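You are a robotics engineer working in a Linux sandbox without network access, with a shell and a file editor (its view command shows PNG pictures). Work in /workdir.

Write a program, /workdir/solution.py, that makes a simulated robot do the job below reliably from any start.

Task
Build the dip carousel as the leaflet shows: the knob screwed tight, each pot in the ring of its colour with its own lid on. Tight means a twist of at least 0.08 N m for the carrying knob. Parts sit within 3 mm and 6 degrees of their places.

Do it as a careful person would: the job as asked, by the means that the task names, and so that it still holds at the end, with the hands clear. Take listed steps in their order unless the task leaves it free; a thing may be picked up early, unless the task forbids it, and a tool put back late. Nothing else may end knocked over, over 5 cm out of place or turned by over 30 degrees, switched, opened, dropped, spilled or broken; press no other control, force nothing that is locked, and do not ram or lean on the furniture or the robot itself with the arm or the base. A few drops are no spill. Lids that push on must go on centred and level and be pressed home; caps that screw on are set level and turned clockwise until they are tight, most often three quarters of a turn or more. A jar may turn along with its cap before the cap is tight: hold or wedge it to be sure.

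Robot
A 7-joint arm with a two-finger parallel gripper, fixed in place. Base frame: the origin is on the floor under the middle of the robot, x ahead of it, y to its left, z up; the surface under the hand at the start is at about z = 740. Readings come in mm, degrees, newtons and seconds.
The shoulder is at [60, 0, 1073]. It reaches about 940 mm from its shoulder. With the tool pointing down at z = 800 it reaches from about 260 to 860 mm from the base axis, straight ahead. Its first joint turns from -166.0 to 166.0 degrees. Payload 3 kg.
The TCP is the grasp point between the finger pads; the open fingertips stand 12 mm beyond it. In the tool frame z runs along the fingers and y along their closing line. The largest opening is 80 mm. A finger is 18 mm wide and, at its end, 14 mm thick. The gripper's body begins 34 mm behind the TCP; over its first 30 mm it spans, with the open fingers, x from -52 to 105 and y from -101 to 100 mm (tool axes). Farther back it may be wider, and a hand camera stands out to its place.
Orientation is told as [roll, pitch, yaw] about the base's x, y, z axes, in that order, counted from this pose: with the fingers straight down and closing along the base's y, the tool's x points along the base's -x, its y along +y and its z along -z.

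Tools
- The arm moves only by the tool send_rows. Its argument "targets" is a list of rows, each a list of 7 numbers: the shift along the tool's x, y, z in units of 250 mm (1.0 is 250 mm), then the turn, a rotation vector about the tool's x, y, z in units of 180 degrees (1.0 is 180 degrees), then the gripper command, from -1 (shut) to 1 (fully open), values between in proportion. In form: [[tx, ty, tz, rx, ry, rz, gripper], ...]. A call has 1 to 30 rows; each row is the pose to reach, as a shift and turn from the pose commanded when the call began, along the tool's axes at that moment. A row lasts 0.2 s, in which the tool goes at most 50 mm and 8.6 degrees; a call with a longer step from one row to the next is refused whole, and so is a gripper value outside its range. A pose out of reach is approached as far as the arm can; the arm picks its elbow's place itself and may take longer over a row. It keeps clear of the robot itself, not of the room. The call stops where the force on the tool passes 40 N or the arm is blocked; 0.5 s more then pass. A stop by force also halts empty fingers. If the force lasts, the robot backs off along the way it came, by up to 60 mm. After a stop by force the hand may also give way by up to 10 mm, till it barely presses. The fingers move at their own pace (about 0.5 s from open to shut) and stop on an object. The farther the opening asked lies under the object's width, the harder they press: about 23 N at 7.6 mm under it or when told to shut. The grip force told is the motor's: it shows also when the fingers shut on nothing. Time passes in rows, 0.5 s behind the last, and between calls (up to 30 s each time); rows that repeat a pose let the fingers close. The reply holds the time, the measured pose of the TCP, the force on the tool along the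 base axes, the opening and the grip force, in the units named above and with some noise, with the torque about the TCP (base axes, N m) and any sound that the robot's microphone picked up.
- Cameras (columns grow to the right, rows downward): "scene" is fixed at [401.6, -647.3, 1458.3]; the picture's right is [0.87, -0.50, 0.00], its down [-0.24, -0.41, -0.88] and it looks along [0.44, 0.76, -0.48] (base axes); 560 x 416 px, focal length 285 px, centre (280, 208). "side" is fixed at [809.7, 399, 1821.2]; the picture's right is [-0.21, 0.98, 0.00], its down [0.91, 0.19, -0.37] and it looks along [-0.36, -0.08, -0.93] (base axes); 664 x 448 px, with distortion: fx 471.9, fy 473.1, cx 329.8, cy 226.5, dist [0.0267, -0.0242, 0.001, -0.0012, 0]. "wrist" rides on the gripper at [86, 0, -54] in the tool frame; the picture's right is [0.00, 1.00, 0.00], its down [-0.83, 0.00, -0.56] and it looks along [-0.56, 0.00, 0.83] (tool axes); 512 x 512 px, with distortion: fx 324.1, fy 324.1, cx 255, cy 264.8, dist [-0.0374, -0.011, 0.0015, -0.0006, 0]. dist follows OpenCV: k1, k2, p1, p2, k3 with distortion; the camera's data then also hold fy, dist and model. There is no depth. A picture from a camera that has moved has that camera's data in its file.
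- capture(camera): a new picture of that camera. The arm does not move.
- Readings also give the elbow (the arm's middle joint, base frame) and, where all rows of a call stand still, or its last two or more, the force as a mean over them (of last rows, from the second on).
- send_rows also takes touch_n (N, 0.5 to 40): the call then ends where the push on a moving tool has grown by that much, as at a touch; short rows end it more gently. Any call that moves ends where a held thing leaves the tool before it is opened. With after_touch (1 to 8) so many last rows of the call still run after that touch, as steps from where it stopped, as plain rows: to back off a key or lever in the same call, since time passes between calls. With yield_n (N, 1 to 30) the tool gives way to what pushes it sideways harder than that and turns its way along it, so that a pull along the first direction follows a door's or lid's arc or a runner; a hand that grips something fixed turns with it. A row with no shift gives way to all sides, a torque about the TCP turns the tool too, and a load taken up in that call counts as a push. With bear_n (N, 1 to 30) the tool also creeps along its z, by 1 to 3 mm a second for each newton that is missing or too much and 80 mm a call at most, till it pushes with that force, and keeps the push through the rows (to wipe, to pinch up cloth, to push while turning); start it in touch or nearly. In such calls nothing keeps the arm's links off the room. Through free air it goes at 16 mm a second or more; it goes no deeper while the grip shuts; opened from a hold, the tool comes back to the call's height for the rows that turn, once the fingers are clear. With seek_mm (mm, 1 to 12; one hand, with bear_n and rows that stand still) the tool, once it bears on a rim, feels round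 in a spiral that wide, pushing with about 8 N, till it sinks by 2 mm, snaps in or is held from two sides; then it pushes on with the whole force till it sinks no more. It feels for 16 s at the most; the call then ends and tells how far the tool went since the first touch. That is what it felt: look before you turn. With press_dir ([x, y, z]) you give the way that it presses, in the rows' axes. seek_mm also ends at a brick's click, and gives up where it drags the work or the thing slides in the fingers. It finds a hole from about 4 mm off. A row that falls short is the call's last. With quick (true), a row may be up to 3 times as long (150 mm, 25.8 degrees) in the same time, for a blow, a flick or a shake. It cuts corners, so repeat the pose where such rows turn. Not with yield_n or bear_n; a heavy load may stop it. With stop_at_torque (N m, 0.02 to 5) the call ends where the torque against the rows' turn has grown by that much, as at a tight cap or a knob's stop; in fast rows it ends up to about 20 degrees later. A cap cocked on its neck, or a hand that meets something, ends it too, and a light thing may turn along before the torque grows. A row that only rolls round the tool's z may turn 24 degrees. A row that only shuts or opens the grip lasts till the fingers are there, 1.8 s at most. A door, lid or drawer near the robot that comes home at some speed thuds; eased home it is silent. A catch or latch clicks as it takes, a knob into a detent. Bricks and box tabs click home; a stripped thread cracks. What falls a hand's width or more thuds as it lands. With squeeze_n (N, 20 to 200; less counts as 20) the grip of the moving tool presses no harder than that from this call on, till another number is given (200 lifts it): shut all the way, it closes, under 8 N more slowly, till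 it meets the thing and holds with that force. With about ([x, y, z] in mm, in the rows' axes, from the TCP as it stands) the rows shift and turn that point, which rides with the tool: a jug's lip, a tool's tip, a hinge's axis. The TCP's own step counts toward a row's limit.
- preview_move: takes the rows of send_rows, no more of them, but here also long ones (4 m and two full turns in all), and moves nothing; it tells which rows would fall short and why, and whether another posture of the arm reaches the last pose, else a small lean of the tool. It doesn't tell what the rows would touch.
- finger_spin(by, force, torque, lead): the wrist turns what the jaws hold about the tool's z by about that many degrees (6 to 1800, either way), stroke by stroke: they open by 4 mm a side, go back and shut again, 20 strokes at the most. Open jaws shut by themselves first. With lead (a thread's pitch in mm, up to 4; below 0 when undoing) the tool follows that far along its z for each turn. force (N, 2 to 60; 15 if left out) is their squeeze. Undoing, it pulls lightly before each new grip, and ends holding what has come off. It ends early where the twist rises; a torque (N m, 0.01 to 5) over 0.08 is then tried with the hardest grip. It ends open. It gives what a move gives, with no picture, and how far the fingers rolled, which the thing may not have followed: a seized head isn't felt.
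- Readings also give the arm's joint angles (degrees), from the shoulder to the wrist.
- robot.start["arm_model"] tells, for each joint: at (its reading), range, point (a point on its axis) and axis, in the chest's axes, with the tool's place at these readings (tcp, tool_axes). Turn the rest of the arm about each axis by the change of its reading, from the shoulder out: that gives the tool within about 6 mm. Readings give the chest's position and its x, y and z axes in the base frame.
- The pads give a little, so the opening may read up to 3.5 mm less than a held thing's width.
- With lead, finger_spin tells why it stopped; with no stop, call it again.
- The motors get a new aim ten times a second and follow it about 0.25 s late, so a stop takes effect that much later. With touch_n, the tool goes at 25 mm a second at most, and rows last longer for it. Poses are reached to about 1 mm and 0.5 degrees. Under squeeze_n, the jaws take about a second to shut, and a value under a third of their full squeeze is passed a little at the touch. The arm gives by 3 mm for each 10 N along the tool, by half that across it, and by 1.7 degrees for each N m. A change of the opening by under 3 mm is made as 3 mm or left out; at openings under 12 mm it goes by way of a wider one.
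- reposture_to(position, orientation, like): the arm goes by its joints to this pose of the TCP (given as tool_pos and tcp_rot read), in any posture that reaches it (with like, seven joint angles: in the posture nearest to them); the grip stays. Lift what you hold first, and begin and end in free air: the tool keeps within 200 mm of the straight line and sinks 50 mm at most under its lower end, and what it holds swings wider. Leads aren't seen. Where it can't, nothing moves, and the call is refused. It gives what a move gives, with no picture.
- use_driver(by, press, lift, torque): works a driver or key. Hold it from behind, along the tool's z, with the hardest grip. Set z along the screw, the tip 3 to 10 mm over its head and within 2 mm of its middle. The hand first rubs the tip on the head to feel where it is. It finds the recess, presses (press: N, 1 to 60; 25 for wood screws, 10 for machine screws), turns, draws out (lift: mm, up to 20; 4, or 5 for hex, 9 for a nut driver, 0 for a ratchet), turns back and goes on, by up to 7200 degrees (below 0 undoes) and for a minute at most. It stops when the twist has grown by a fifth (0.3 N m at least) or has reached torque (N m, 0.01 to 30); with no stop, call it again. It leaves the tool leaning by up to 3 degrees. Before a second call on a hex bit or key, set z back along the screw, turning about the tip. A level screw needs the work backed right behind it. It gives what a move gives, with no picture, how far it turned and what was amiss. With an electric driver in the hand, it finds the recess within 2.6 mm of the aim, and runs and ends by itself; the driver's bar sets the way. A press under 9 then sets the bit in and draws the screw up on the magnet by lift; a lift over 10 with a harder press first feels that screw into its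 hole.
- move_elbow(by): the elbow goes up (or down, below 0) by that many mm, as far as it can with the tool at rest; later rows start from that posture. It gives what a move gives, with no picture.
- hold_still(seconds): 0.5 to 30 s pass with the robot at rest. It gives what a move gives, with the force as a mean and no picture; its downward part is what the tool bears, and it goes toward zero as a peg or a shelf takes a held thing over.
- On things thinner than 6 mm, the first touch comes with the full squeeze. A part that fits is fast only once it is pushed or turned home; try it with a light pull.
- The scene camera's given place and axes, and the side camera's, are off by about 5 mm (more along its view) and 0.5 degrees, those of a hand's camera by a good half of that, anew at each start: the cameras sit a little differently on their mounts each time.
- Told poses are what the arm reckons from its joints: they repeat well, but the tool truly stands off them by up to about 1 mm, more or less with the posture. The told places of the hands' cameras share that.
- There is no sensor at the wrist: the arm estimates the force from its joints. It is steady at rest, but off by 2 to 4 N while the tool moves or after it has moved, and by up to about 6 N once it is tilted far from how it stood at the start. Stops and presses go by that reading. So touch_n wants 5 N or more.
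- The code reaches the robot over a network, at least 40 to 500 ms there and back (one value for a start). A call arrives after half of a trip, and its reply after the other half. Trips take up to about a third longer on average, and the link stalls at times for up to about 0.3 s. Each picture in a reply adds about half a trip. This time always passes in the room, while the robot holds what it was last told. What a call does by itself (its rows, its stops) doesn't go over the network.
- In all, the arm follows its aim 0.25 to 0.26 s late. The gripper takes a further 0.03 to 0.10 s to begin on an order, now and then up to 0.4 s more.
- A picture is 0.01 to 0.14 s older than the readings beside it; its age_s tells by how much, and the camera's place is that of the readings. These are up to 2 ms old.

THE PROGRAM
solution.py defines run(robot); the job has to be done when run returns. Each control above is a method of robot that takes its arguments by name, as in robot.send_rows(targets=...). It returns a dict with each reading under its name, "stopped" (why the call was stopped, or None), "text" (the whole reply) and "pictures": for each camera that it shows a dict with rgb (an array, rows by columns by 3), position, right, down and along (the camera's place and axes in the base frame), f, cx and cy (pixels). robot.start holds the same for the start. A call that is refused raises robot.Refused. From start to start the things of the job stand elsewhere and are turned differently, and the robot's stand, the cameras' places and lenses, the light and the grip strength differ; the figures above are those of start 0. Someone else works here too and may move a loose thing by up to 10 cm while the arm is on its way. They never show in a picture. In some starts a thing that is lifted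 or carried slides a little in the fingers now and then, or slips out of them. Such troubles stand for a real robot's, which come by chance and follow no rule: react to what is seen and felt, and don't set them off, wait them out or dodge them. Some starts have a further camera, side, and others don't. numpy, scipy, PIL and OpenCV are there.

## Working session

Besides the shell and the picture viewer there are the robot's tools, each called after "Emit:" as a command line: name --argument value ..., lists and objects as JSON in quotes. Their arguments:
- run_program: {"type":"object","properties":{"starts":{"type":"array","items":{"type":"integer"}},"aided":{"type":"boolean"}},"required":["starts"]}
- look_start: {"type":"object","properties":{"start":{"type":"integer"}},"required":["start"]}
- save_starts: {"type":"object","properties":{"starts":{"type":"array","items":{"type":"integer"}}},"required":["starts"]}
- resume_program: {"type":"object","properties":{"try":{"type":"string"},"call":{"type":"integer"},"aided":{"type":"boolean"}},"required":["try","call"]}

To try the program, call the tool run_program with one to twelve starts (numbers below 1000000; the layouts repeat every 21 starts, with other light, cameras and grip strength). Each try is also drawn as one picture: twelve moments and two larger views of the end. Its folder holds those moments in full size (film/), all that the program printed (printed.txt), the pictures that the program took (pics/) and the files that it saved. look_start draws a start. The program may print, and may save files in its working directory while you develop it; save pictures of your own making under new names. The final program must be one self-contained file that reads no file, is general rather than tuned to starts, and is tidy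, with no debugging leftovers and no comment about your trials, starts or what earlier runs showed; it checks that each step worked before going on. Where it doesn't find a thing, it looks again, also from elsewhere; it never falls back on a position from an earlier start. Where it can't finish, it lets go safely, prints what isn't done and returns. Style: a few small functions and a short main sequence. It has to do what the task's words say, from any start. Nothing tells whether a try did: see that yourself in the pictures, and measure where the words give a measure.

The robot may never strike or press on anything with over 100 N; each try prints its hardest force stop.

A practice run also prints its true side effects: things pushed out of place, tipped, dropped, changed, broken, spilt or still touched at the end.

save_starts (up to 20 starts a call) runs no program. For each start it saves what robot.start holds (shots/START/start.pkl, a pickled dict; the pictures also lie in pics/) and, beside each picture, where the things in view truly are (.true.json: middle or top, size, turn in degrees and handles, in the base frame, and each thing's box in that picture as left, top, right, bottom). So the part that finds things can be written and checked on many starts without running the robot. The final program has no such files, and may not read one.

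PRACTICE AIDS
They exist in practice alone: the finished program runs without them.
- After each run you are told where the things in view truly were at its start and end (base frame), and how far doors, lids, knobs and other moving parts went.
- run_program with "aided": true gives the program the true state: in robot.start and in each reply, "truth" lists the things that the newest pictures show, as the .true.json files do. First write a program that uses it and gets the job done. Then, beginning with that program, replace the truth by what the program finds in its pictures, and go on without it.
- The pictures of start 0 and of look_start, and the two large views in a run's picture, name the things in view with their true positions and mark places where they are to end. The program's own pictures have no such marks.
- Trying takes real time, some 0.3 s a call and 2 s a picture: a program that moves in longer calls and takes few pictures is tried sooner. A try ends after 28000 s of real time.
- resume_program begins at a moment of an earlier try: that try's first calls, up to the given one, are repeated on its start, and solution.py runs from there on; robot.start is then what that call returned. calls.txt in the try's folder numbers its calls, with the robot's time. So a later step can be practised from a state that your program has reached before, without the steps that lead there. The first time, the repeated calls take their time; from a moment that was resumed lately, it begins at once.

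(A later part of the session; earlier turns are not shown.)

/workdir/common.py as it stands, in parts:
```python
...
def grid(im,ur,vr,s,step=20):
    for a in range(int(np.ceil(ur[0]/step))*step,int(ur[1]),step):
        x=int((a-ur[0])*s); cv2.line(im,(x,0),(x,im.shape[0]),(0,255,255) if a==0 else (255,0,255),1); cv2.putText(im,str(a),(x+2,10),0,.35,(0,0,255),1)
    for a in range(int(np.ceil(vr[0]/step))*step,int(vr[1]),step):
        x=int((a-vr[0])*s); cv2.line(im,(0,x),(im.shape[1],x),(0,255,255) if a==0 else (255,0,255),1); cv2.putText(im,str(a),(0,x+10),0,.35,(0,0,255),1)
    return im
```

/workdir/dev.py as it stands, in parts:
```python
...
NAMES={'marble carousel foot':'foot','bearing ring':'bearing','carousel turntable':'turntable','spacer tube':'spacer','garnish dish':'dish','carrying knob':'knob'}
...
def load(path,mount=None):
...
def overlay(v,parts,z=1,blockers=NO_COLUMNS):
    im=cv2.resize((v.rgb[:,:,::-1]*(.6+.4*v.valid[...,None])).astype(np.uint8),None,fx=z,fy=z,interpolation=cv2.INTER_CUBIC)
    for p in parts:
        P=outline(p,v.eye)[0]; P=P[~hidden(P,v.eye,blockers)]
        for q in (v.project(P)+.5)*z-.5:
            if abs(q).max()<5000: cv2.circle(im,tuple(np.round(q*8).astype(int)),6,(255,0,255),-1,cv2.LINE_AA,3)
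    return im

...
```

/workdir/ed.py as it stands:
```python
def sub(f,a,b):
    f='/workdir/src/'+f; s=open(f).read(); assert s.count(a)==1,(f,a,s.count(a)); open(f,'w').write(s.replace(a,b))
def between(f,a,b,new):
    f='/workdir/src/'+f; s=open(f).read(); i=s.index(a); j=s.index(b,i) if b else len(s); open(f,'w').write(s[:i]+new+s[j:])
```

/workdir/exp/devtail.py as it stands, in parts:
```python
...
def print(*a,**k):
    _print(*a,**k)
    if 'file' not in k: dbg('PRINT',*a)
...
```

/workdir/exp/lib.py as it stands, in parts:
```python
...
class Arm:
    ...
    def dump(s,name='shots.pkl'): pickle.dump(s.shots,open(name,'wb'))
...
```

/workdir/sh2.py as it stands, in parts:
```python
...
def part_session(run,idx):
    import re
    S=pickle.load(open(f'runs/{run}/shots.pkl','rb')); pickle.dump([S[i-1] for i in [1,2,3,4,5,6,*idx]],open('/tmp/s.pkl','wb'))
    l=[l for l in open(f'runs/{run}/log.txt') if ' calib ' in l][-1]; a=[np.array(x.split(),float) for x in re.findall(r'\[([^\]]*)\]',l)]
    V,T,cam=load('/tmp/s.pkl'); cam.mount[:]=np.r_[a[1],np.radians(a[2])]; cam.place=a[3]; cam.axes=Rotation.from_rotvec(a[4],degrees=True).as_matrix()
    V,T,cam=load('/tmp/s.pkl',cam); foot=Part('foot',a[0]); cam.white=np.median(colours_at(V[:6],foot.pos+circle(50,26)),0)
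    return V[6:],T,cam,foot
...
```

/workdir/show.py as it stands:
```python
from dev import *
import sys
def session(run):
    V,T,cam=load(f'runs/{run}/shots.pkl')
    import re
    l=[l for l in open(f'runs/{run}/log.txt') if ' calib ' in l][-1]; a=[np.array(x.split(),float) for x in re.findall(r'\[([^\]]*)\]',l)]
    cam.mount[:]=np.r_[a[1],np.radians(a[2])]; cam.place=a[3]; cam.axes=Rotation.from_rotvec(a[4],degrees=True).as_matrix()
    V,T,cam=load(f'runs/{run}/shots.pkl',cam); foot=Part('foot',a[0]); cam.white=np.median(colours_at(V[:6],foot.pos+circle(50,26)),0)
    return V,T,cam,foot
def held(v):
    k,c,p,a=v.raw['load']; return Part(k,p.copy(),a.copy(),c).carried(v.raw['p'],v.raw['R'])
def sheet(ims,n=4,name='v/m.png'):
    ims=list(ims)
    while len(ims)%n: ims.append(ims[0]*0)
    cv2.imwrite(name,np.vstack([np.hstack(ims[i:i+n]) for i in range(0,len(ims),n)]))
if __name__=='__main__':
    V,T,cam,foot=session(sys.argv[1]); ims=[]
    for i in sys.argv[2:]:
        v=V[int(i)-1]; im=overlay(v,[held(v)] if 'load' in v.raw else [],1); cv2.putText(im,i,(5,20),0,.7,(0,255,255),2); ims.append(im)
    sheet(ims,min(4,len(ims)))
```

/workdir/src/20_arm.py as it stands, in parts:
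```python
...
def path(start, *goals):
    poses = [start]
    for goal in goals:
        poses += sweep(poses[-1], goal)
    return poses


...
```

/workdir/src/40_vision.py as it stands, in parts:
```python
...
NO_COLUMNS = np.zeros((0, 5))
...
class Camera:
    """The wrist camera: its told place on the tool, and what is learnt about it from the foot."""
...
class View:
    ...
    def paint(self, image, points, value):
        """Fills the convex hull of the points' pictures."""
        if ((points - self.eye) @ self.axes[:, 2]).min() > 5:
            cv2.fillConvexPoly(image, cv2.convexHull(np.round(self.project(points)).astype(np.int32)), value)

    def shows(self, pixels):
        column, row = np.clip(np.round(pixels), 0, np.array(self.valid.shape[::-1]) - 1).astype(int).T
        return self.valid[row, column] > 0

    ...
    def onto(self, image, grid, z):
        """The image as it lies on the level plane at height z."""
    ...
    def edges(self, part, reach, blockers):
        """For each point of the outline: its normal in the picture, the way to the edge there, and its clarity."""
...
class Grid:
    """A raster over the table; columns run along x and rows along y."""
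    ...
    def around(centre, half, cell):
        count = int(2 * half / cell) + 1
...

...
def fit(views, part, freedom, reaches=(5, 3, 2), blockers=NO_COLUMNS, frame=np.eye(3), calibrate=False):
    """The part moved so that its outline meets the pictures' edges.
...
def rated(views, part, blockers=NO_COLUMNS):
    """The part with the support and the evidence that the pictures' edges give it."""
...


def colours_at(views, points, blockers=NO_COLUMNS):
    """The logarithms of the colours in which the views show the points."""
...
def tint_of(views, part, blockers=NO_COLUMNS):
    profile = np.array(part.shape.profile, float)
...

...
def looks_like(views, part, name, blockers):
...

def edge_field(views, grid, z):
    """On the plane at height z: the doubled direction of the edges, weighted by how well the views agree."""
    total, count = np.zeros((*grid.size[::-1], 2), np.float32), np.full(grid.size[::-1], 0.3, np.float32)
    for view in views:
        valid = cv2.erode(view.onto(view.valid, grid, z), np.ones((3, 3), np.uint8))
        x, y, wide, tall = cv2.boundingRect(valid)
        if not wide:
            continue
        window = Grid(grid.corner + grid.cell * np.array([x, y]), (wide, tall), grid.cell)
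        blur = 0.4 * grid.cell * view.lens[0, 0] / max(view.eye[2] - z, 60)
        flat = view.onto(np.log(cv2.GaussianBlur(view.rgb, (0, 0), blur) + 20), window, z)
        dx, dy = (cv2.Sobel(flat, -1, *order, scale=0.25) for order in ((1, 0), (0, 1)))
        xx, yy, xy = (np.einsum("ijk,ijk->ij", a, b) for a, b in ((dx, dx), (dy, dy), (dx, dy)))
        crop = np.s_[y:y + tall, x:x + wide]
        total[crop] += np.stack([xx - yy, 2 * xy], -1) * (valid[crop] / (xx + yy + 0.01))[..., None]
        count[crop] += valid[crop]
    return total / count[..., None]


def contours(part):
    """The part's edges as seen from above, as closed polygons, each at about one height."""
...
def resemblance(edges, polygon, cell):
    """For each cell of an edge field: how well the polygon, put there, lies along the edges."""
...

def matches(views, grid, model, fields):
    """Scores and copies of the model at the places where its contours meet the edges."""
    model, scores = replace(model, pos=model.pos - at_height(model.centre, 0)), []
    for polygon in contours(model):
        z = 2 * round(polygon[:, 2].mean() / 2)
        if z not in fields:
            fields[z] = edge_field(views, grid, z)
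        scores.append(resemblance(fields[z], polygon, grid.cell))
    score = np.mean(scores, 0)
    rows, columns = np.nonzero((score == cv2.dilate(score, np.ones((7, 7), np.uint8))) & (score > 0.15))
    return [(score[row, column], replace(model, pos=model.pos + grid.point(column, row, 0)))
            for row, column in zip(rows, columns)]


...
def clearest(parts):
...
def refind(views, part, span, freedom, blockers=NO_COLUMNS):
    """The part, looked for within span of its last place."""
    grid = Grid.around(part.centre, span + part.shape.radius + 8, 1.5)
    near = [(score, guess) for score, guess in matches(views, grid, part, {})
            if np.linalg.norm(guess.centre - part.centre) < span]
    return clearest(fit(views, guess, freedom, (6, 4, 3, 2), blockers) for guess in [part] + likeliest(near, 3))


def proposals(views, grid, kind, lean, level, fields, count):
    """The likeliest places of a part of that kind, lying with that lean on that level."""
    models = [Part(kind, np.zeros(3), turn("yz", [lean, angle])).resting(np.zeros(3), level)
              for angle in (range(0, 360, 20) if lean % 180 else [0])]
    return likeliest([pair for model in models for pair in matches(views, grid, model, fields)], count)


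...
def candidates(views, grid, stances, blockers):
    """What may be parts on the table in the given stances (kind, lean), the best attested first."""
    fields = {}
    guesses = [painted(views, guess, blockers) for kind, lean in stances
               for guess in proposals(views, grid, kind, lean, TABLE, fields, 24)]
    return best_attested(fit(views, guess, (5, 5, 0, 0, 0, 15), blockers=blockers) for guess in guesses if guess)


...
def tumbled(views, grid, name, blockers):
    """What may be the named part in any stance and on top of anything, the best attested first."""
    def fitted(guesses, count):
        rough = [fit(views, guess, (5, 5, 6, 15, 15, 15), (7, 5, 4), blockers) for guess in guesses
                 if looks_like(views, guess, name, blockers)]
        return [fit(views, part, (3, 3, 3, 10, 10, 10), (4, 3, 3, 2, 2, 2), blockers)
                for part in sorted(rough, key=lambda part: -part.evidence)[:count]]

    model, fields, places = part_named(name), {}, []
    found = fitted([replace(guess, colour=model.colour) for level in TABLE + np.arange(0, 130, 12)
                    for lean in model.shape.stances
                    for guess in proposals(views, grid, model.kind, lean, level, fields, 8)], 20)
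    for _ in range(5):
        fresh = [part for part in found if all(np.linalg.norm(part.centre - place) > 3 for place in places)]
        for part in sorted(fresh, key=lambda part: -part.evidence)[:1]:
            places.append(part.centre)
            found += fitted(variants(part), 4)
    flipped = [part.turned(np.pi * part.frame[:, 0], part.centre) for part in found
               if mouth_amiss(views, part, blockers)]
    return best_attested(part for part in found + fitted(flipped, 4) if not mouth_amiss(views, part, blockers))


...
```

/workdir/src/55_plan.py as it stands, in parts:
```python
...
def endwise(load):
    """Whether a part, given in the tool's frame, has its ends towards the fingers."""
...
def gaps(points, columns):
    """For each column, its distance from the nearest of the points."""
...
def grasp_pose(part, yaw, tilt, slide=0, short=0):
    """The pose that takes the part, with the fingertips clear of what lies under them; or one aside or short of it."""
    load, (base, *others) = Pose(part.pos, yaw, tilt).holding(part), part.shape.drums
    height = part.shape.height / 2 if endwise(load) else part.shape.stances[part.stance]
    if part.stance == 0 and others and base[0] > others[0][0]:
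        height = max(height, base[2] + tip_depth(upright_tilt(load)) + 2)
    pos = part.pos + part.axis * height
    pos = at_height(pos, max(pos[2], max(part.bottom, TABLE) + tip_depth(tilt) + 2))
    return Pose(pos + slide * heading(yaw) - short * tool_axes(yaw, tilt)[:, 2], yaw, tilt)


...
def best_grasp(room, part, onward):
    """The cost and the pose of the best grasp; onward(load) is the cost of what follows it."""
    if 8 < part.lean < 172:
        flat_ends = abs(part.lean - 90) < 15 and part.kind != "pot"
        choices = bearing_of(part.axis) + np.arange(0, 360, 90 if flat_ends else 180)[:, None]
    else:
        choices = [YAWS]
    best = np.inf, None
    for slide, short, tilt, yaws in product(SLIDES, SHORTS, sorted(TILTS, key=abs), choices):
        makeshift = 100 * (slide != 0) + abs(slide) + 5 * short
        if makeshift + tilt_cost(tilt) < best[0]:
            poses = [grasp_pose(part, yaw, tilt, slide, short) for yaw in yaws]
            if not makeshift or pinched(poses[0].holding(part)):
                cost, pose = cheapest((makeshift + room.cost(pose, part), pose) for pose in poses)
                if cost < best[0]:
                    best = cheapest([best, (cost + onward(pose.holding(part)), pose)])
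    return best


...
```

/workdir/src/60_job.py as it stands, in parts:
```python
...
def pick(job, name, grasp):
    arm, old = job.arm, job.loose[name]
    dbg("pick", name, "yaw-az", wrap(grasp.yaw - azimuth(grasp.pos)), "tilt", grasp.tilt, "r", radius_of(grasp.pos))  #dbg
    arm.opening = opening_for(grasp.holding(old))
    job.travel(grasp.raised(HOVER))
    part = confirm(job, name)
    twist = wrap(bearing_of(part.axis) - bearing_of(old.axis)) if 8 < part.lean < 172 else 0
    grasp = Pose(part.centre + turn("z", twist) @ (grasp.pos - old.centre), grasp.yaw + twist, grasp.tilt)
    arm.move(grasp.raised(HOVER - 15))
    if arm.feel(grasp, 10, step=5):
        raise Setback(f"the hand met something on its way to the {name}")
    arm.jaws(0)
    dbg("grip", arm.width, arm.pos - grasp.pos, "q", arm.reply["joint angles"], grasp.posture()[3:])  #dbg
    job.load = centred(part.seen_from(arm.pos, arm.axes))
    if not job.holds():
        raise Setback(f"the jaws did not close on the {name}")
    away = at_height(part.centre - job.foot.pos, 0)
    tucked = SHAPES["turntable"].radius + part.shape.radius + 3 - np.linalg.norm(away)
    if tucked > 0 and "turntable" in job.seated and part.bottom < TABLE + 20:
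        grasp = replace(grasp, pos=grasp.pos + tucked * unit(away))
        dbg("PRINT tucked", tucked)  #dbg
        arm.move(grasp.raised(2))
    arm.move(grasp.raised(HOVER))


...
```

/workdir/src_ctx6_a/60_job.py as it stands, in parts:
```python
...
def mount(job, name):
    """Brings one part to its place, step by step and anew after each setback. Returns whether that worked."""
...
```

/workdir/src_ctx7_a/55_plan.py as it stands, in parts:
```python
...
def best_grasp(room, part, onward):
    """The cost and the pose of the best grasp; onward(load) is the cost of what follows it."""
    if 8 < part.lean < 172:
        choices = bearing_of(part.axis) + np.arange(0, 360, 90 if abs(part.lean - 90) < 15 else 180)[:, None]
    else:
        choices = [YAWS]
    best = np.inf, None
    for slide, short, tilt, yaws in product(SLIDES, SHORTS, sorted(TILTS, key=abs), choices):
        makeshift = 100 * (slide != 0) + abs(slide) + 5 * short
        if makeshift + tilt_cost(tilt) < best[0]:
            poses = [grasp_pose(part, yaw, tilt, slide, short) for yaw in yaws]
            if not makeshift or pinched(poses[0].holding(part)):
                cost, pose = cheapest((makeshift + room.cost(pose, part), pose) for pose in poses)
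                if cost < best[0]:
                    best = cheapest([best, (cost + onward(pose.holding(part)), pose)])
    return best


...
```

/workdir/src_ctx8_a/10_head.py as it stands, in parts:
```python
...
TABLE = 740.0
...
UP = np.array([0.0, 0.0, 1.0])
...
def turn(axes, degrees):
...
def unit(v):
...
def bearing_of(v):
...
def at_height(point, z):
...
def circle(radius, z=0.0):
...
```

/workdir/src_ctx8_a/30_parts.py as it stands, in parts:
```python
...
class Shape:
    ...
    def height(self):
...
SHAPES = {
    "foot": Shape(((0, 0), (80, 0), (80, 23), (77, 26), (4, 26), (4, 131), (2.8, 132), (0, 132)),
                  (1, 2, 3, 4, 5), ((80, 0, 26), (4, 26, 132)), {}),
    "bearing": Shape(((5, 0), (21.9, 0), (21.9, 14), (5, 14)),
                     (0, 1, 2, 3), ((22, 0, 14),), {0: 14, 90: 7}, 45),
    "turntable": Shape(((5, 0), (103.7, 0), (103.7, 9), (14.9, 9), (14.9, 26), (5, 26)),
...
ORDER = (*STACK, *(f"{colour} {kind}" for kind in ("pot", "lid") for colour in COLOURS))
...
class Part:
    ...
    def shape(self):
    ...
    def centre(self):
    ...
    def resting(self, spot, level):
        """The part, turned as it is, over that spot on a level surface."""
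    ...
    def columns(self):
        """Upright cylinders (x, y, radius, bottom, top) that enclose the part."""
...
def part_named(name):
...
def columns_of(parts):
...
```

```bash
cd /workdir && cat dev.py && cat exp/devtail.py && du -sh runs cache && df -h . | tail -1
```

```text
import pickle,glob,numpy as np,cv2,time,types
src=''.join(open(f).read() for f in sorted(glob.glob('/workdir/src/*.py')))
exec(src,globals())
def dbg(*a): pass
NAMES={'marble carousel foot':'foot','bearing ring':'bearing','carousel turntable':'turntable','spacer tube':'spacer','garnish dish':'dish','carrying knob':'knob'}
for c in COLOURS: NAMES[c+' dip pot']=c+' pot'; NAMES[c+' pot lid']=c+' lid'
def load(path,mount=None):
    S=pickle.load(open(path,'rb')); ns=lambda s:types.SimpleNamespace(pos=s['p'],axes=s['R'],width=s['width']); mount=Camera(S[0],ns(S[0])) if mount is None else mount
    for s in S:
        if s['rgb'].ndim<3: s['rgb']=cv2.imdecode(s['rgb'],1)
    V=[View(s,types.SimpleNamespace(pos=s['p'],axes=s['R'],width=s['width']),mount) for s in S]
    T={}
    for v,s in zip(V,S):
        v.tag=s.get('tag'); v.raw=s
        for t in s.get('truth') or []: T[NAMES.get(t['name'],t['name'])]=t
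    return V,T,mount
def tpart(n,t):
    return replace(part_named(n),frame=turn('yz',[t['tilt'],t['yaw']+180])).resting(np.array(t['centre']),TABLE)
def overlay(v,parts,z=1,blockers=NO_COLUMNS):
    im=cv2.resize((v.rgb[:,:,::-1]*(.6+.4*v.valid[...,None])).astype(np.uint8),None,fx=z,fy=z,interpolation=cv2.INTER_CUBIC)
    for p in parts:
        P=outline(p,v.eye)[0]; P=P[~hidden(P,v.eye,blockers)]
        for q in (v.project(P)+.5)*z-.5:
            if abs(q).max()<5000: cv2.circle(im,tuple(np.round(q*8).astype(int)),6,(255,0,255),-1,cv2.LINE_AA,3)
    return im

def prep(f):
    V,T,cam=load(f)
    foot=tpart('foot',T['foot'])
    foot=fit(V[10:],foot,(10,10,5,0,0,0),(12,8,6,4,3,2,2),calibrate=True)
    cam.white=np.median(colours_at(V,circle(50,26)+foot.pos),0)
    return V,T,cam,foot


# ---- dev only
import pickle, traceback, time as _time
NAMES={'marble carousel foot':'foot','bearing ring':'bearing','carousel turntable':'turntable','spacer tube':'spacer','garnish dish':'dish','carrying knob':'knob'}
for _c in COLOURS: NAMES[_c+' dip pot']=_c+' pot'; NAMES[_c+' pot lid']=_c+' lid'
_S={'T':{}, 'shots':[], 'n':0, 't':0}
def _fmt(a):
    if isinstance(a,(float,np.floating)): return f'{a:.2f}'
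    if isinstance(a,np.ndarray) and a.ndim==0: return f'{float(a):.2f}'
    if isinstance(a,(list,tuple,np.ndarray)): return '['+' '.join(_fmt(x) for x in a)+']'
    return str(a)[:400]
def dbg(*a):
    with open('log.txt','a') as f: print(f"#{_S['n']} p{len(_S['shots'])} t{_S['t']:.0f}",' '.join(_fmt(x) for x in a),file=f)
_print=print
def print(*a,**k):
    _print(*a,**k)
    if 'file' not in k: dbg('PRINT',*a)
def truth_of(n):
    t=_S['T'].get(n); return '' if t is None else f"T{[int(x) for x in t['centre']]} y{t['yaw']:.0f} t{t['tilt']}"
def truth_gap(p):
    t=_S['T'].get(p.name); return '' if t is None else p.centre-t['centre']
def dbg_load(job,still,moved):
    o=job.load; a=job.arm; l=moved.seen_from(a.pos,a.axes); t=_S['T'].get(o.name)
    dbg('   load',o.name,'still',still.support,'moved',moved.support,l.centre-o.centre,np.degrees(np.arctan2(l.axis[0],-l.axis[2])-np.arctan2(o.axis[0],-o.axis[2])),*(['TRUE',(np.array(t['centre'])-a.pos)@a.axes-o.centre,t['tilt']] if t else []))
    _S['shots'][-1].update(load=(o.kind,o.colour,o.pos.copy(),o.frame.copy()))
def dbg_scene(job,name):
    import sys
    if not isinstance(sys.exc_info()[1],Setback): dbg('PRINT EXC',traceback.format_exc()[-400:])
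    dbg('   state',job.arm.pos,job.arm.width,job.arm.reply['joint angles'],truth_of(name))
class _Rec:
    def __init__(s,r): s.r=r; s.start=r.start; s.Refused=r.Refused; s.last=r.start; s.keep(r.start); s.fix()
    def fix(s):
        if 'wrist' not in (s.start.get('pictures') or {}): s.start=dict(s.start,pictures=s.r.capture(camera='wrist')['pictures'])
    def keep(s,rep):
        for t in rep.get('truth') or []: _S['T'][NAMES.get(t['name'],t['name'])]=t
        if 'tool_pos' in rep: s.last=rep; _S['t']=rep['time']
    def __getattr__(s,n):
        f=getattr(s.r,n)
        def g(**k):
            rep=f(**k); _S['n']+=1; s.keep(rep)
            if n=='capture':
                d=dict(rep['pictures'][k['camera']]); d['rgb']=cv2.imencode('.png',d['rgb'])[1]
                d.update(p=np.array(s.last['tool_pos']),R=turn('xyz',s.last['tcp_rot'])@TOOL_DOWN,width=s.last['width'],truth=rep.get('truth'),n=_S['n']); _S['shots'].append(d)
            elif rep.get('stopped') and 'as much as was asked' not in rep['stopped']: dbg('STOP',n,rep['stopped'],rep.get('tool_pos'),rep.get('width'))
            for l in rep['text'].split('\n'):
                if 'sound' in l or 'heard' in l: dbg('SOUND',l)
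            return rep
        return g
_run=run
def run(robot):
    try: _run(_Rec(robot))
    except Exception: print(traceback.format_exc()[-700:])
    pickle.dump(_S['shots'],open('shots.pkl','wb'))
    dbg('cpu',_time.process_time())
def dbg_found(job,name,found):
    for p in sorted(found,key=lambda p:-p.evidence)[:4]: dbg('   found',name,p.centre,'lean',p.lean,'sup',p.support,'ev',p.evidence,stranger(job,p),truth_of(name))
12G	runs
783M	cache
/dev/vda        252G   15G   67G  18% /
```

```bash
cd /workdir && for d in runs/02[5-9]_* runs/03*; do [ -f $d/log.txt ] && [ -f $d/shots.pkl ] && { n=$(grep -E "   found |was not found" $d/log.txt | awk '{print $2}' | sort -u | wc -l); [ $n -gt 0 ] && echo -n "$(basename $d):$n "; }; done; echo
```

```text
025_start79:17 025_start83:16 025_start84:17 026_start100:1 026_start86:1 026_start89:5 026_start91:1 026_start99:2 027_start85:20 027_start87:17 027_start92:19 030_start216:2 030_start217:18 030_start221:4 031_start226:1 031_start227:1 031_start228:1 032_start232:3 032_start242:3 032_start245:11 033_start250:1 034_start252:2 034_start260:1 034_start261:1 034_start262:1 035_start263:1 035_start265:1 035_start266:1 035_start267:1 035_start268:2 035_start269:2 035_start270:1 036_start275:4 036_start279:16 036_start283:10 036_start286:8 036_start290:4 036_start292:3 
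```

```bash
cd /workdir && cat > t68.py <<'E'
from dev import *
import re,os
C=[]
for d in sorted(glob.glob('runs/02[6-9]_*')+glob.glob('runs/03*')):
    if not os.path.exists(d+'/shots.pkl') or not os.path.exists(d+'/log.txt'): continue
    L=open(d+'/log.txt').read().split('\n'); cases={}
    cal=[l for l in L if ' calib ' in l]
    if not cal: continue
    for l in L:
        m=re.match(r'#\d+ p(\d+) t\d+ +(?:found (\w+(?: \w+)?) \[|PRINT the (\w+(?: \w+)?) was not found)',l)
        if m: cases[int(m[1])]=m[2] or m[3]
    if not cases: continue
    S=pickle.load(open(d+'/shots.pkl','rb')); T={}; seen={}
    a=[np.array(x.split(),float) for x in re.findall(r'\[([^\]]*)\]',cal[-1])]
    for i,s in enumerate(S,1):
        for t in s.get('truth') or []: T[NAMES.get(t['name'],t['name'])]=t
        if i in cases and cases[i] in T:
            n=cases[i]; key=(n,tuple(np.round(np.array(T[n]['centre'])/10)))
            seen[key]=seen.get(key,0)+1
            if seen[key]<=3: C.append(dict(run=d[5:],p=i,name=n,T=dict(T),cal=a,shots=S[:6]+S[i-4:i]))
pickle.dump(C,open('cache/tumbled.pkl','wb')); print(len(C))
E
timeout 560 python t68.py; ls -la cache/tumbled.pkl
```

```text
112
-rw-r--r-- 1 agent agent 229053358 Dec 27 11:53 cache/tumbled.pkl
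```

```bash
cd /workdir && cp -r src src_ctx9_a && cat > t69.py <<'E'
import sys
from dev import *
if len(sys.argv)>3: exec(''.join(open(f).read() for f in sorted(glob.glob(sys.argv[3]+'/*.py'))),globals())
C=pickle.load(open('cache/tumbled.pkl','rb'))
def mk(n,t):
    p=replace(part_named(n),frame=turn('yz',[t['tilt'],t['yaw']+90])); p.pos=np.array(t['centre'],float)-p.axis*p.shape.height/2; return p
out=[]
for k,c in list(enumerate(C))[int(sys.argv[1])::2]:
    a=c['cal']; pickle.dump(c['shots'],open(f'/tmp/s{sys.argv[1]}.pkl','wb'))
    S=c['shots']; ns=lambda s:types.SimpleNamespace(pos=s['p'],axes=s['R'],width=s['width'])
    cam=Camera(S[0],ns(S[0])); cam.mount[:]=np.r_[a[1],np.radians(a[2])]; cam.place=a[3]; cam.axes=Rotation.from_rotvec(a[4],degrees=True).as_matrix()
    V,_,cam=load(f'/tmp/s{sys.argv[1]}.pkl',cam); foot=Part('foot',a[0]); cam.white=np.median(colours_at(V[:6],foot.pos+circle(50,26)),0); V=V[6:]
    n=c['name']; tr=np.array(c['T'][n]['centre'],float)
    known=[foot]+[mk(m,t) for m,t in c['T'].items() if m in ORDER and m!=n and t['centre'][2]>735 and (t['tilt']<10 or m=='knob')]
    B=columns_of(known); t0=time.time()
    seen=tumbled(V,Grid.around(tr+[25,-20,0],130+part_named(n).shape.radius,2.0),n,B)
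    seen=[p for p in seen if p.merit>15]
    e=np.linalg.norm(seen[0].centre-tr) if seen else None
    print(k,c['run'],c['p'],n,tr.round(),c['T'][n]['tilt'],'r',round(np.linalg.norm((tr-foot.pos)[:2])),'NONE' if e is None else ('ok' if e<6 else 'BAD')+f' {e:.0f} lean {seen[0].lean:.0f} m {seen[0].merit:.0f}',f'{time.time()-t0:.0f}s',flush=True)
E
python - <<'E'
from ed import *
sub('40_vision.py','''def edge_field(views, grid, z):
    """On the plane at height z: the doubled direction of the edges, weighted by how well the views agree."""
    total, count = np.zeros((*grid.size[::-1], 2), np.float32), np.full(grid.size[::-1], 0.3, np.float32)
    for view in views:
        valid = cv2.erode(view.onto(view.valid, grid, z), np.ones((3, 3), np.uint8))
''','''def edge_field(views, grid, z, blockers=NO_COLUMNS):
    """On the plane at height z: the doubled direction of the edges, weighted by how well the views agree."""
    total, count = np.zeros((*grid.size[::-1], 2), np.float32), np.full(grid.size[::-1], 0.3, np.float32)
    for view in views:
        valid = cv2.erode(view.onto(view.unhidden(z, blockers), grid, z), np.ones((3, 3), np.uint8))
''')
sub('40_vision.py','''    def shows(self, pixels):''','''    def unhidden(self, z, blockers):
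        """Where the picture shows the plane at height z."""
        mask = self.valid.copy()
        for x, y, radius, bottom, top in blockers[blockers[:, 4] > z + 3]:
            self.paint(mask, np.r_[circle(radius, max(bottom, z)), circle(radius, top)] + [x, y, 0], 0)
        return mask

    def shows(self, pixels):''')
sub('40_vision.py','''def matches(views, grid, model, fields):
    """Scores and copies of the model at the places where its contours meet the edges."""
    model, scores = replace(model, pos=model.pos - at_height(model.centre, 0)), []
    for polygon in contours(model):
        z = 2 * round(polygon[:, 2].mean() / 2)
        if z not in fields:
            fields[z] = edge_field(views, grid, z)
        scores.append(resemblance(fields[z], polygon, grid.cell))
    score = np.mean(scores, 0)
''','''def edge_fields(views, grid, blockers=NO_COLUMNS):
    """The edge field as a function of the height."""
    return lru_cache(lambda z: edge_field(views, grid, z, blockers))


def matches(fields, grid, model):
    """Scores and copies of the model at the places where its contours meet the edges."""
    model = replace(model, pos=model.pos - at_height(model.centre, 0))
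    score = np.mean([resemblance(fields(2 * round(polygon[:, 2].mean() / 2)), polygon, grid.cell)
                     for polygon in contours(model)], 0)
''')
sub('40_vision.py','matches(views, grid, part, {})','matches(edge_fields(views, grid), grid, part)')
sub('40_vision.py','def proposals(views, grid, kind, lean, level, fields, count):','def proposals(fields, grid, kind, lean, level, count):')
sub('40_vision.py','matches(views, grid, model, fields)], count)','matches(fields, grid, model)], count)')
sub('40_vision.py','''    fields = {}
    guesses''','''    fields = edge_fields(views, grid)
    guesses''')
sub('40_vision.py','proposals(views, grid, kind, lean, TABLE, fields, 24)','proposals(fields, grid, kind, lean, TABLE, 24)')
sub('40_vision.py','model, fields, places = part_named(name), {}, []','model, fields, places = part_named(name), edge_fields(views, grid, blockers), []')
sub('40_vision.py','proposals(views, grid, model.kind, lean, level, fields, 8)','proposals(fields, grid, model.kind, lean, level, 8)')
E
export OMP_NUM_THREADS=1 OPENBLAS_NUM_THREADS=1
(python t69.py 0 x > /tmp/new0.txt 2>&1 &  python t69.py 1 x > /tmp/new1.txt 2>&1; wait; python t69.py 0 x src_ctx9_a > /tmp/old0.txt 2>&1 &  python t69.py 1 x src_ctx9_a > /tmp/old1.txt 2>&1; wait; echo done > /tmp/t69.done) > /dev/null 2>&1 &
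sleep 120; cat /tmp/new0.txt | tail -n 5
```

```text
6 026_start89 207 purple lid [769. 120. 755.] 0 r 122 ok 0 lean 1 m 65 20s
8 026_start99 65 knob [401. 496. 756.] 90 r 324 ok 1 lean 91 m 102 11s
10 027_start85 49 bearing [566. 431. 773.] 0 r 53 ok 1 lean 0 m 124 10s
12 027_start85 111 spacer [552. 361. 808.] 105 r 56 ok 1 lean 75 m 66 11s
14 027_start85 161 spacer [552. 359. 808.] 104 r 57 ok 1 lean 104 m 87 15s
```

```bash
cd /workdir && python - <<'E'
from ed import *
sub('60_job.py','''    away = at_height(part.centre - job.foot.pos, 0)
    tucked = SHAPES["turntable"].radius + part.shape.radius + 3 - np.linalg.norm(away)
    if tucked > 0 and "turntable" in job.seated and part.bottom < TABLE + 20:
        grasp = replace(grasp, pos=grasp.pos + tucked * unit(away))
''','''    tucked = SHAPES["turntable"].radius + 3 - gaps(job.foot.pos[None], part.columns()).min()   # under its rim
    if tucked > 0 and "turntable" in job.seated and part.bottom < TABLE + 20:
        grasp = replace(grasp, pos=grasp.pos + tucked * unit(at_height(part.centre - job.foot.pos, 0)))
''')
sub('55_plan.py','''    pos = part.pos + part.axis * height
''','''    if part.kind == "pot" and endwise(load):
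        short += part.shape.radius - 4   # so that the pad meets its rim, not its mouth
    pos = part.pos + part.axis * height
''')
sub('55_plan.py','''        flat_ends = abs(part.lean - 90) < 15 and part.kind != "pot"
        choices = bearing_of(part.axis) + np.arange(0, 360, 90 if flat_ends else 180)[:, None]
''','''        choices = bearing_of(part.axis) + np.arange(0, 360, 90 if abs(part.lean - 90) < 15 else 180)[:, None]
''')
E
sleep 500; cat /tmp/new0.txt /tmp/new1.txt | wc -l
```

```text
95
```

```bash
sleep 570; cat /tmp/new?.txt | wc -l; cat /tmp/old?.txt | wc -l
```

```text
112
70
```

```bash
for i in $(seq 57); do [ -f /tmp/t69.done ] && break; sleep 10; done; cat /tmp/old?.txt | wc -l
```

```text
112
```

```bash
cd /workdir && cat > t70.py <<'E'
import re,sys
def rd(p):
    d={}
    for i in (0,1):
        for l in open(f'/tmp/{p}{i}.txt'):
            m=re.match(r'(\d+) (.*?) (NONE|ok|BAD)(.*) \d+s',l)
            if m: d[int(m[1])]=m.groups()[1:]
    return d
o,n=rd('old'),rd(sys.argv[1] if len(sys.argv)>1 else 'new')
from collections import Counter
print(Counter(v[1] for v in o.values()),Counter(v[1] for v in n.values()))
for k in sorted(n):
    if o[k][1]!='ok' or n[k][1]!='ok': print(k,o[k][0],'|',o[k][1],o[k][2],'|',n[k][1],n[k][2])
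E
python t70.py
```

```text
Counter({'ok': 92, 'NONE': 15, 'BAD': 5}) Counter({'ok': 96, 'NONE': 11, 'BAD': 5})
21 027_start85 378 yellow lid [565. 454. 815.] 59 r 73 | BAD  46 lean 170 m 46 | BAD  43 lean 10 m 24
22 027_start85 403 yellow lid [565. 454. 815.] 59 r 73 | BAD  48 lean 11 m 28 | BAD  48 lean 11 m 27
23 027_start85 427 yellow lid [565. 454. 815.] 59 r 73 | BAD  45 lean 4 m 40 | BAD  48 lean 10 m 32
24 027_start85 485 yellow pot [682. 167. 762.] 0 r 238 | ok  6 lean 2 m 71 | BAD  7 lean 3 m 69
25 027_start85 513 yellow lid [552. 465. 808.] 12 r 89 | NONE  | NONE 
26 027_start85 537 yellow lid [552. 465. 808.] 12 r 89 | NONE  | NONE 
27 027_start85 561 yellow lid [552. 465. 808.] 12 r 89 | NONE  | NONE 
31 027_start87 131 spacer [636. 350. 807.] 100 r 62 | NONE  | NONE 
32 027_start87 155 spacer [636. 350. 807.] 100 r 62 | NONE  | NONE 
39 027_start92 107 spacer [612. 300. 803.] 90 r 55 | NONE  | NONE 
40 027_start92 131 spacer [612. 300. 803.] 90 r 55 | NONE  | NONE 
47 027_start92 341 blue pot [715. 737. 764.] 90 r 402 | NONE  | NONE 
52 030_start217 57 spacer [-208.  217.   25.] 0 r 867 | NONE  | NONE 
53 030_start217 81 spacer [-208.  217.   25.] 0 r 867 | NONE  | NONE 
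54 030_start217 105 spacer [-208.  217.   25.] 0 r 867 | BAD  753 lean 115 m 20 | BAD  753 lean 115 m 20
62 032_start232 65 knob [594. 313. 806.] 92 r 78 | NONE  | NONE 
90 036_start279 57 spacer [366. 473. 752.] 90 r 113 | NONE  | ok  4 lean 96 m 15
91 036_start279 81 spacer [366. 473. 752.] 90 r 113 | NONE  | ok  2 lean 96 m 40
92 036_start279 105 spacer [366. 473. 752.] 90 r 113 | NONE  | ok  3 lean 84 m 42
99 036_start286 82 spacer [589. 349. 752.] 90 r 125 | BAD  10 lean 105 m 17 | ok  1 lean 90 m 33
101 036_start286 130 spacer [589. 349. 752.] 90 r 125 | NONE  | ok  1 lean 91 m 31
```

```bash
cd /workdir && cat > t71.py <<'E'
import sys
from show import *
C=pickle.load(open('cache/tumbled.pkl','rb'))
def mk(n,t):
    p=replace(part_named(n),frame=turn('yz',[t['tilt'],t['yaw']+90])); p.pos=np.array(t['centre'],float)-p.axis*p.shape.height/2; return p
def case(k):
    c=C[k]; a=c['cal']; pickle.dump(c['shots'],open('/tmp/s.pkl','wb'))
    S=c['shots']; ns=lambda s:types.SimpleNamespace(pos=s['p'],axes=s['R'],width=s['width'])
    cam=Camera(S[0],ns(S[0])); cam.mount[:]=np.r_[a[1],np.radians(a[2])]; cam.place=a[3]; cam.axes=Rotation.from_rotvec(a[4],degrees=True).as_matrix()
    V,_,cam=load('/tmp/s.pkl',cam); foot=Part('foot',a[0]); cam.white=np.median(colours_at(V[:6],foot.pos+circle(50,26)),0); V=V[6:]
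    n=c['name']
    known=[foot]+[mk(m,t) for m,t in c['T'].items() if m in ORDER and m!=n and t['centre'][2]>735 and (t['tilt']<10 or m=='knob')]
    return V,n,c['T'][n],columns_of(known)
if __name__=='__main__':
  ims=[]
  for k in map(int,sys.argv[1:]):
    V,n,t,B=case(k)
    p=clearest(fit(V,mk(n,dict(t,yaw=y)),(3,3,3,10,10,15),(7,5,3,2),B) for y in range(0,360,20))
    print(k,n,p.centre.round(1),round(p.lean),round(p.support,2),round(p.merit),'tint',tint_of(V,p,B).round(2),looks_like(V,p,n,B),[round(rated([v],p,B).support,2) for v in V])
    ims+=[overlay(v,[p],1,B) for v in V]
  sheet(ims,4)
E
python t71.py 31 39 62
```

```text
31 spacer [635.9 349.3 805.9] 100 0.54 58 tint [0.08 0.06] True [np.float64(0.48), np.float64(0.44), np.float64(0.53), np.float64(0.55)]
39 spacer [611.8 300.2 802.9] 91 0.49 38 tint [0.02 0.  ] True [np.float64(0.43), np.float64(0.42), np.float64(0.43), np.float64(0.5)]
62 knob [594.4 313.5 806.4] 92 0.55 52 tint [0.33 0.13] True [np.float64(0.57), np.float64(0.53), np.float64(0.43), np.float64(0.56)]
```

View /workdir/v/m.png

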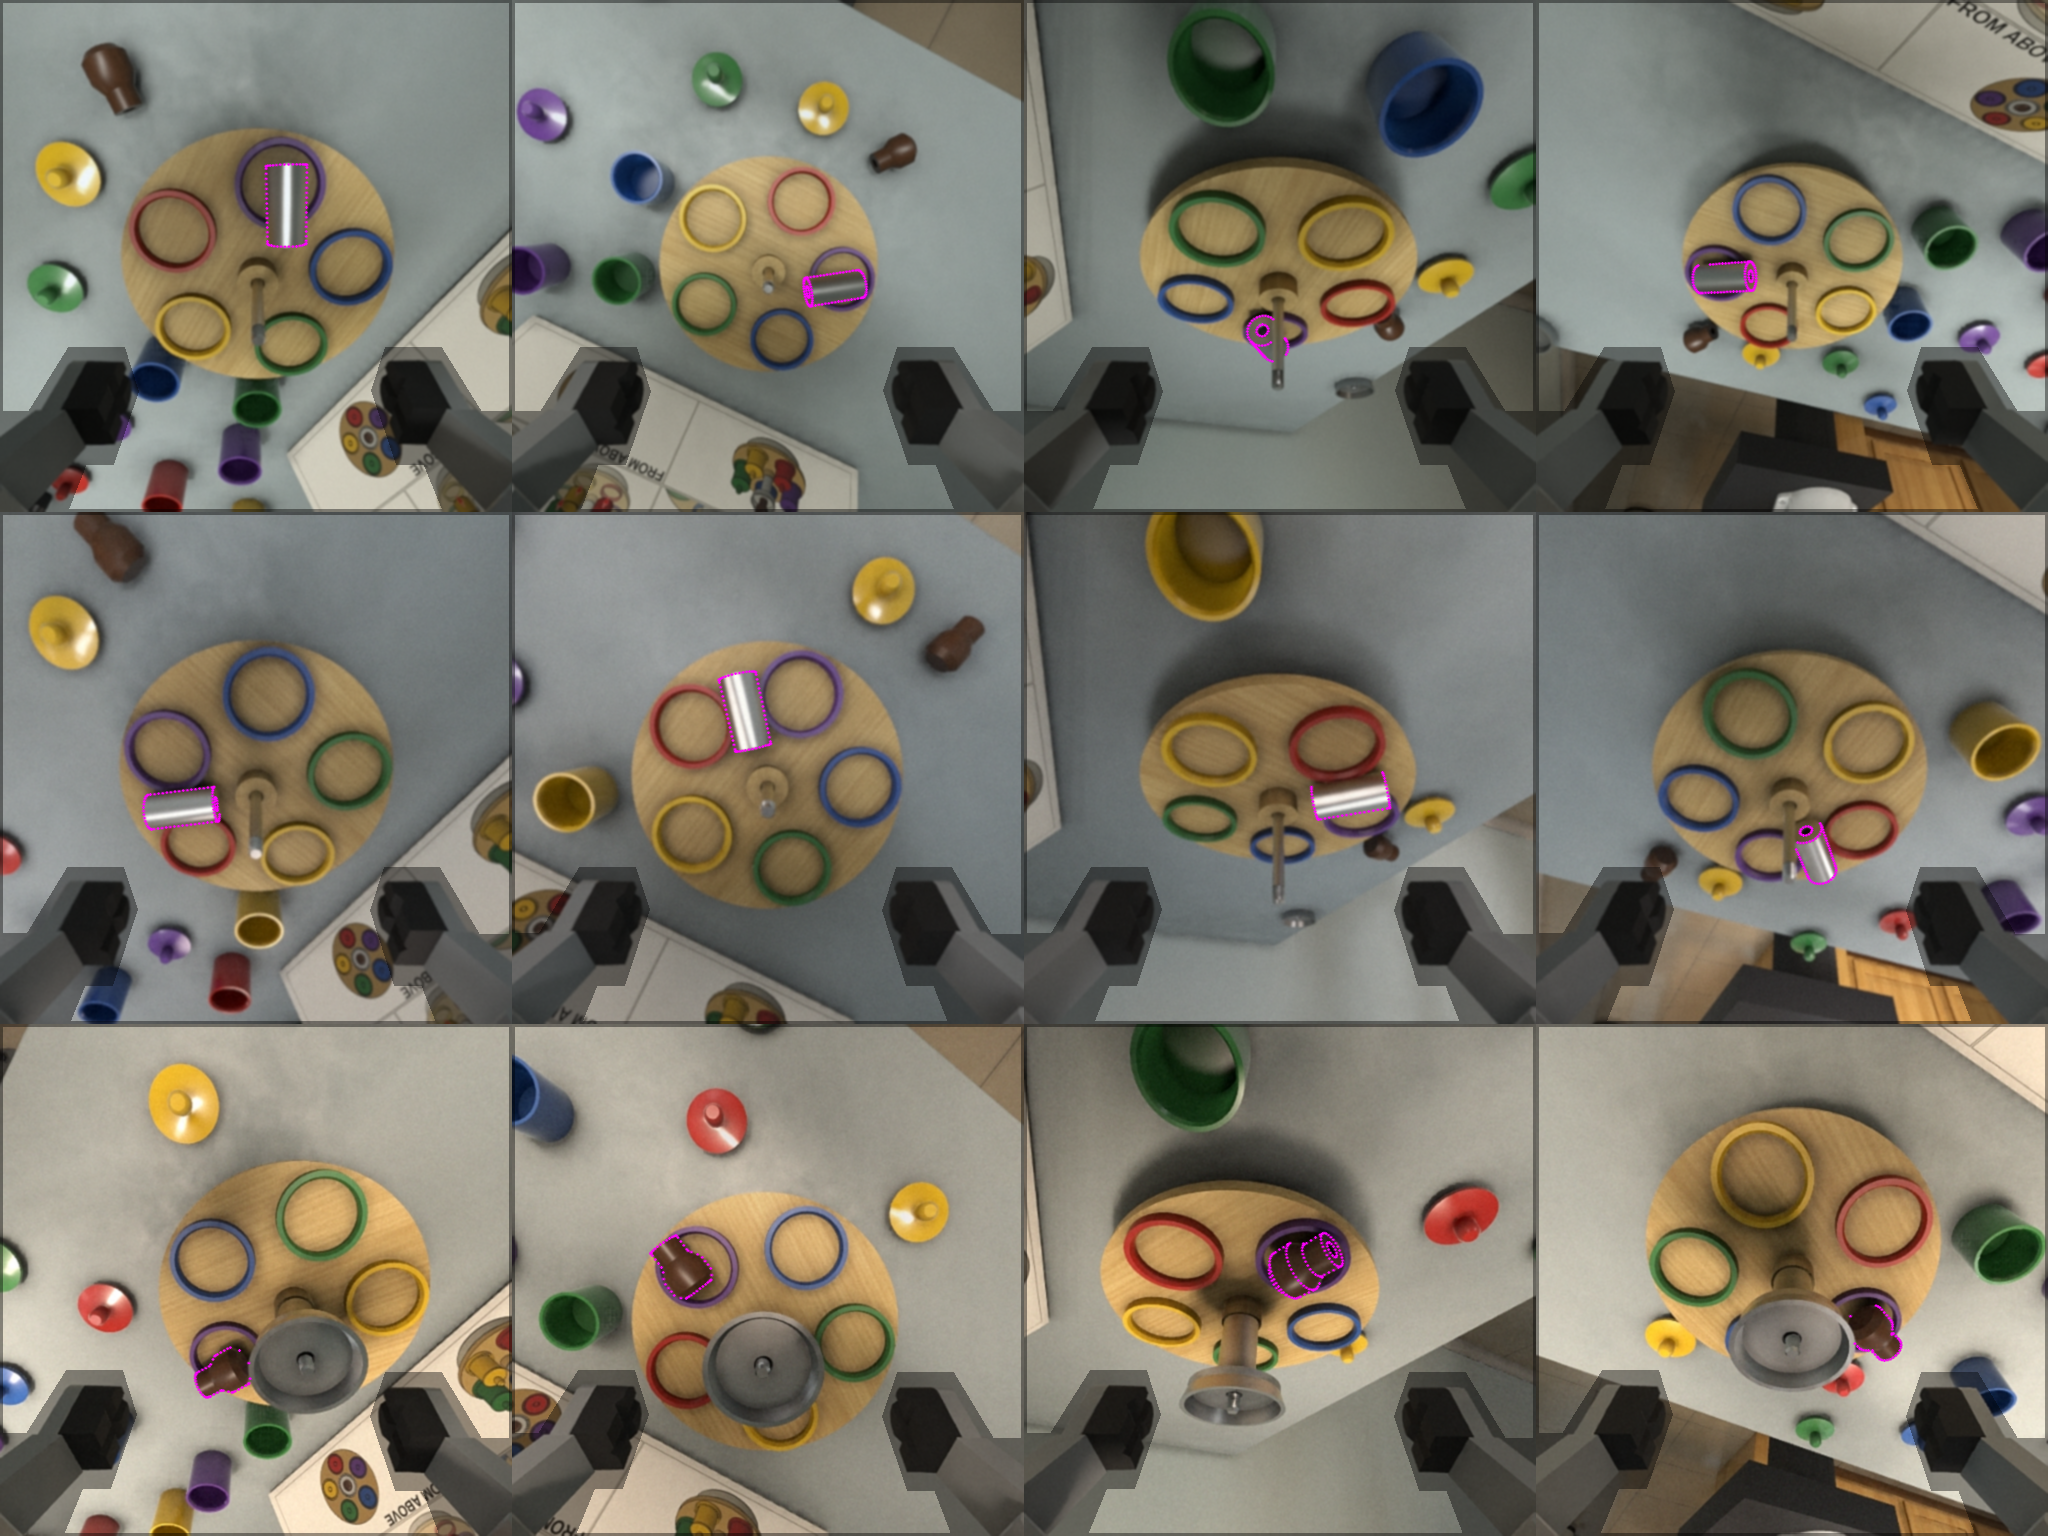

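```bash
cd /workdir && cat > t72.py <<'E'
from t71 import *
for k in map(int,sys.argv[1:]):
    V,n,t,B=case(k); tr=np.array(t['centre'],float); model=part_named(n)
    grid=Grid.around(tr+[25,-20,0],130+model.shape.radius,2.0); F=edge_fields(V,grid,B)
    for level in TABLE+np.arange(0,130,12):
        if abs(level+model.shape.radius-tr[2])>14: continue
        t0=time.time()
        sc=sorted([p for a in range(0,360,20) for p in matches(F,grid,replace(model,frame=turn('yz',[90,a])).resting(np.zeros(3),level))],key=lambda p:-p[0]); t1=time.time()
        ok=[looks_like(V,p,n,B) for s,p in sc[:100]]; t2=time.time()
        print(k,n,level,len(sc),f'top {sc[0][0]:.2f} t {t1-t0:.2f} {t2-t1:.2f}',[(i,sum(ok[:i]),round(float(s),2),round(np.linalg.norm(p.centre-tr)),ok[i]) for i,(s,p) in enumerate(sc[:100]) if np.linalg.norm((p.centre-tr)[:2])<10][:3])
E
python t72.py 31 32 39 40 62 90 47
```

```text
31 spacer 788.0 371 top 0.45 t 0.12 0.16 [(4, 4, 0.4, 12, True), (6, 6, 0.37, 8, True), (7, 7, 0.37, 8, True)]
31 spacer 800.0 154 top 0.43 t 0.12 0.16 [(0, 0, 0.43, 9, True), (1, 1, 0.42, 9, True), (4, 2, 0.34, 9, True)]
32 spacer 788.0 359 top 0.46 t 0.07 0.09 [(2, 2, 0.44, 12, True), (3, 3, 0.43, 12, True)]
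32 spacer 800.0 180 top 0.44 t 0.07 0.09 [(0, 0, 0.44, 9, True), (1, 1, 0.44, 9, True), (4, 2, 0.34, 9, True)]
39 spacer 788.0 384 top 0.45 t 0.11 0.17 [(0, 0, 0.45, 9, True), (1, 1, 0.45, 9, True), (6, 2, 0.36, 5, True)]
39 spacer 800.0 246 top 0.46 t 0.08 0.09 [(0, 0, 0.46, 11, True), (1, 1, 0.46, 11, True), (7, 5, 0.35, 10, True)]
40 spacer 788.0 386 top 0.45 t 0.11 0.16 [(0, 0, 0.45, 9, True), (1, 1, 0.45, 9, True), (4, 2, 0.36, 5, True)]
40 spacer 800.0 192 top 0.46 t 0.11 0.16 [(0, 0, 0.46, 11, True), (1, 1, 0.45, 11, True), (4, 4, 0.35, 10, True)]
62 knob 776.0 251 top 0.48 t 0.12 0.18 []
62 knob 788.0 489 top 0.47 t 0.12 0.19 []
62 knob 800.0 464 top 0.46 t 0.12 0.17 [(8, 0, 0.41, 10, True), (18, 1, 0.38, 10, True), (42, 6, 0.29, 10, True)]
90 spacer 740.0 199 top 0.35 t 0.12 0.14 [(0, 0, 0.35, 9, True), (1, 1, 0.35, 9, True), (2, 2, 0.33, 5, True)]
90 spacer 752.0 87 top 0.34 t 0.11 0.12 [(0, 0, 0.34, 14, True), (1, 1, 0.34, 14, True), (2, 2, 0.28, 15, True)]
47 blue pot 740.0 19 top 0.18 t 0.11 0.03 []
47 blue pot 752.0 18 top 0.19 t 0.11 0.03 []
```

```bash
cd /workdir && python - <<'E'
from ed import *
sub('40_vision.py','''    model, fields, places = part_named(name), edge_fields(views, grid, blockers), []
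    found = fitted([replace(guess, colour=model.colour) for level in TABLE + np.arange(0, 130, 12)
                    for lean in model.shape.stances
                    for guess in proposals(fields, grid, model.kind, lean, level, 8)], 20)
''','''    def guesses_for(level, lean):
        likely = [guess for guess in proposals(fields, grid, model.kind, lean, level, 40)
                  if looks_like(views, guess, name, blockers)]
        asides = (0, -8, 8) if lean == 90 else (0,)   # the glint along a lying part may pass for its flank
        return [replace(guess, colour=model.colour, pos=guess.pos + aside * np.cross(UP, guess.axis))
                for guess, aside in product(likely[:6], asides)]

    model, fields, places = part_named(name), edge_fields(views, grid, blockers), []
    found = fitted([guess for level, lean in product(TABLE + np.arange(0, 130, 12), model.shape.stances)
                    for guess in guesses_for(level, lean)], 20)
''')
E
export OMP_NUM_THREADS=1 OPENBLAS_NUM_THREADS=1; rm -f /tmp/t69.done
(python t69.py 0 x > /tmp/nb0.txt 2>&1 &  python t69.py 1 x > /tmp/nb1.txt 2>&1; wait; echo done > /tmp/t69.done) > /dev/null 2>&1 &
for i in $(seq 56); do [ -f /tmp/t69.done ] && break; sleep 10; done; cat /tmp/nb?.txt | wc -l
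```

```text
79
```

```bash
cd /workdir; for i in $(seq 57); do [ -f /tmp/t69.done ] && break; sleep 10; done; cat /tmp/nb?.txt | wc -l; python t70.py nb
```

```text
112
Counter({'ok': 92, 'NONE': 15, 'BAD': 5}) Counter({'ok': 100, 'BAD': 6, 'NONE': 6})
21 027_start85 378 yellow lid [565. 454. 815.] 59 r 73 | BAD  46 lean 170 m 46 | BAD  43 lean 10 m 24
22 027_start85 403 yellow lid [565. 454. 815.] 59 r 73 | BAD  48 lean 11 m 28 | BAD  48 lean 11 m 27
23 027_start85 427 yellow lid [565. 454. 815.] 59 r 73 | BAD  45 lean 4 m 40 | BAD  48 lean 10 m 32
24 027_start85 485 yellow pot [682. 167. 762.] 0 r 238 | ok  6 lean 2 m 71 | BAD  7 lean 3 m 69
25 027_start85 513 yellow lid [552. 465. 808.] 12 r 89 | NONE  | NONE 
26 027_start85 537 yellow lid [552. 465. 808.] 12 r 89 | NONE  | NONE 
27 027_start85 561 yellow lid [552. 465. 808.] 12 r 89 | NONE  | NONE 
31 027_start87 131 spacer [636. 350. 807.] 100 r 62 | NONE  | ok  1 lean 100 m 59
32 027_start87 155 spacer [636. 350. 807.] 100 r 62 | NONE  | ok  2 lean 100 m 51
39 027_start92 107 spacer [612. 300. 803.] 90 r 55 | NONE  | ok  0 lean 91 m 39
40 027_start92 131 spacer [612. 300. 803.] 90 r 55 | NONE  | ok  5 lean 90 m 18
47 027_start92 341 blue pot [715. 737. 764.] 90 r 402 | NONE  | BAD  8 lean 89 m 26
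52 030_start217 57 spacer [-208.  217.   25.] 0 r 867 | NONE  | NONE 
53 030_start217 81 spacer [-208.  217.   25.] 0 r 867 | NONE  | NONE 
54 030_start217 105 spacer [-208.  217.   25.] 0 r 867 | BAD  753 lean 115 m 20 | BAD  753 lean 115 m 20
62 032_start232 65 knob [594. 313. 806.] 92 r 78 | NONE  | NONE 
90 036_start279 57 spacer [366. 473. 752.] 90 r 113 | NONE  | ok  3 lean 84 m 41
91 036_start279 81 spacer [366. 473. 752.] 90 r 113 | NONE  | ok  2 lean 84 m 40
92 036_start279 105 spacer [366. 473. 752.] 90 r 113 | NONE  | ok  3 lean 84 m 42
99 036_start286 82 spacer [589. 349. 752.] 90 r 125 | BAD  10 lean 105 m 17 | ok  1 lean 90 m 32
101 036_start286 130 spacer [589. 349. 752.] 90 r 125 | NONE  | ok  1 lean 91 m 31
```

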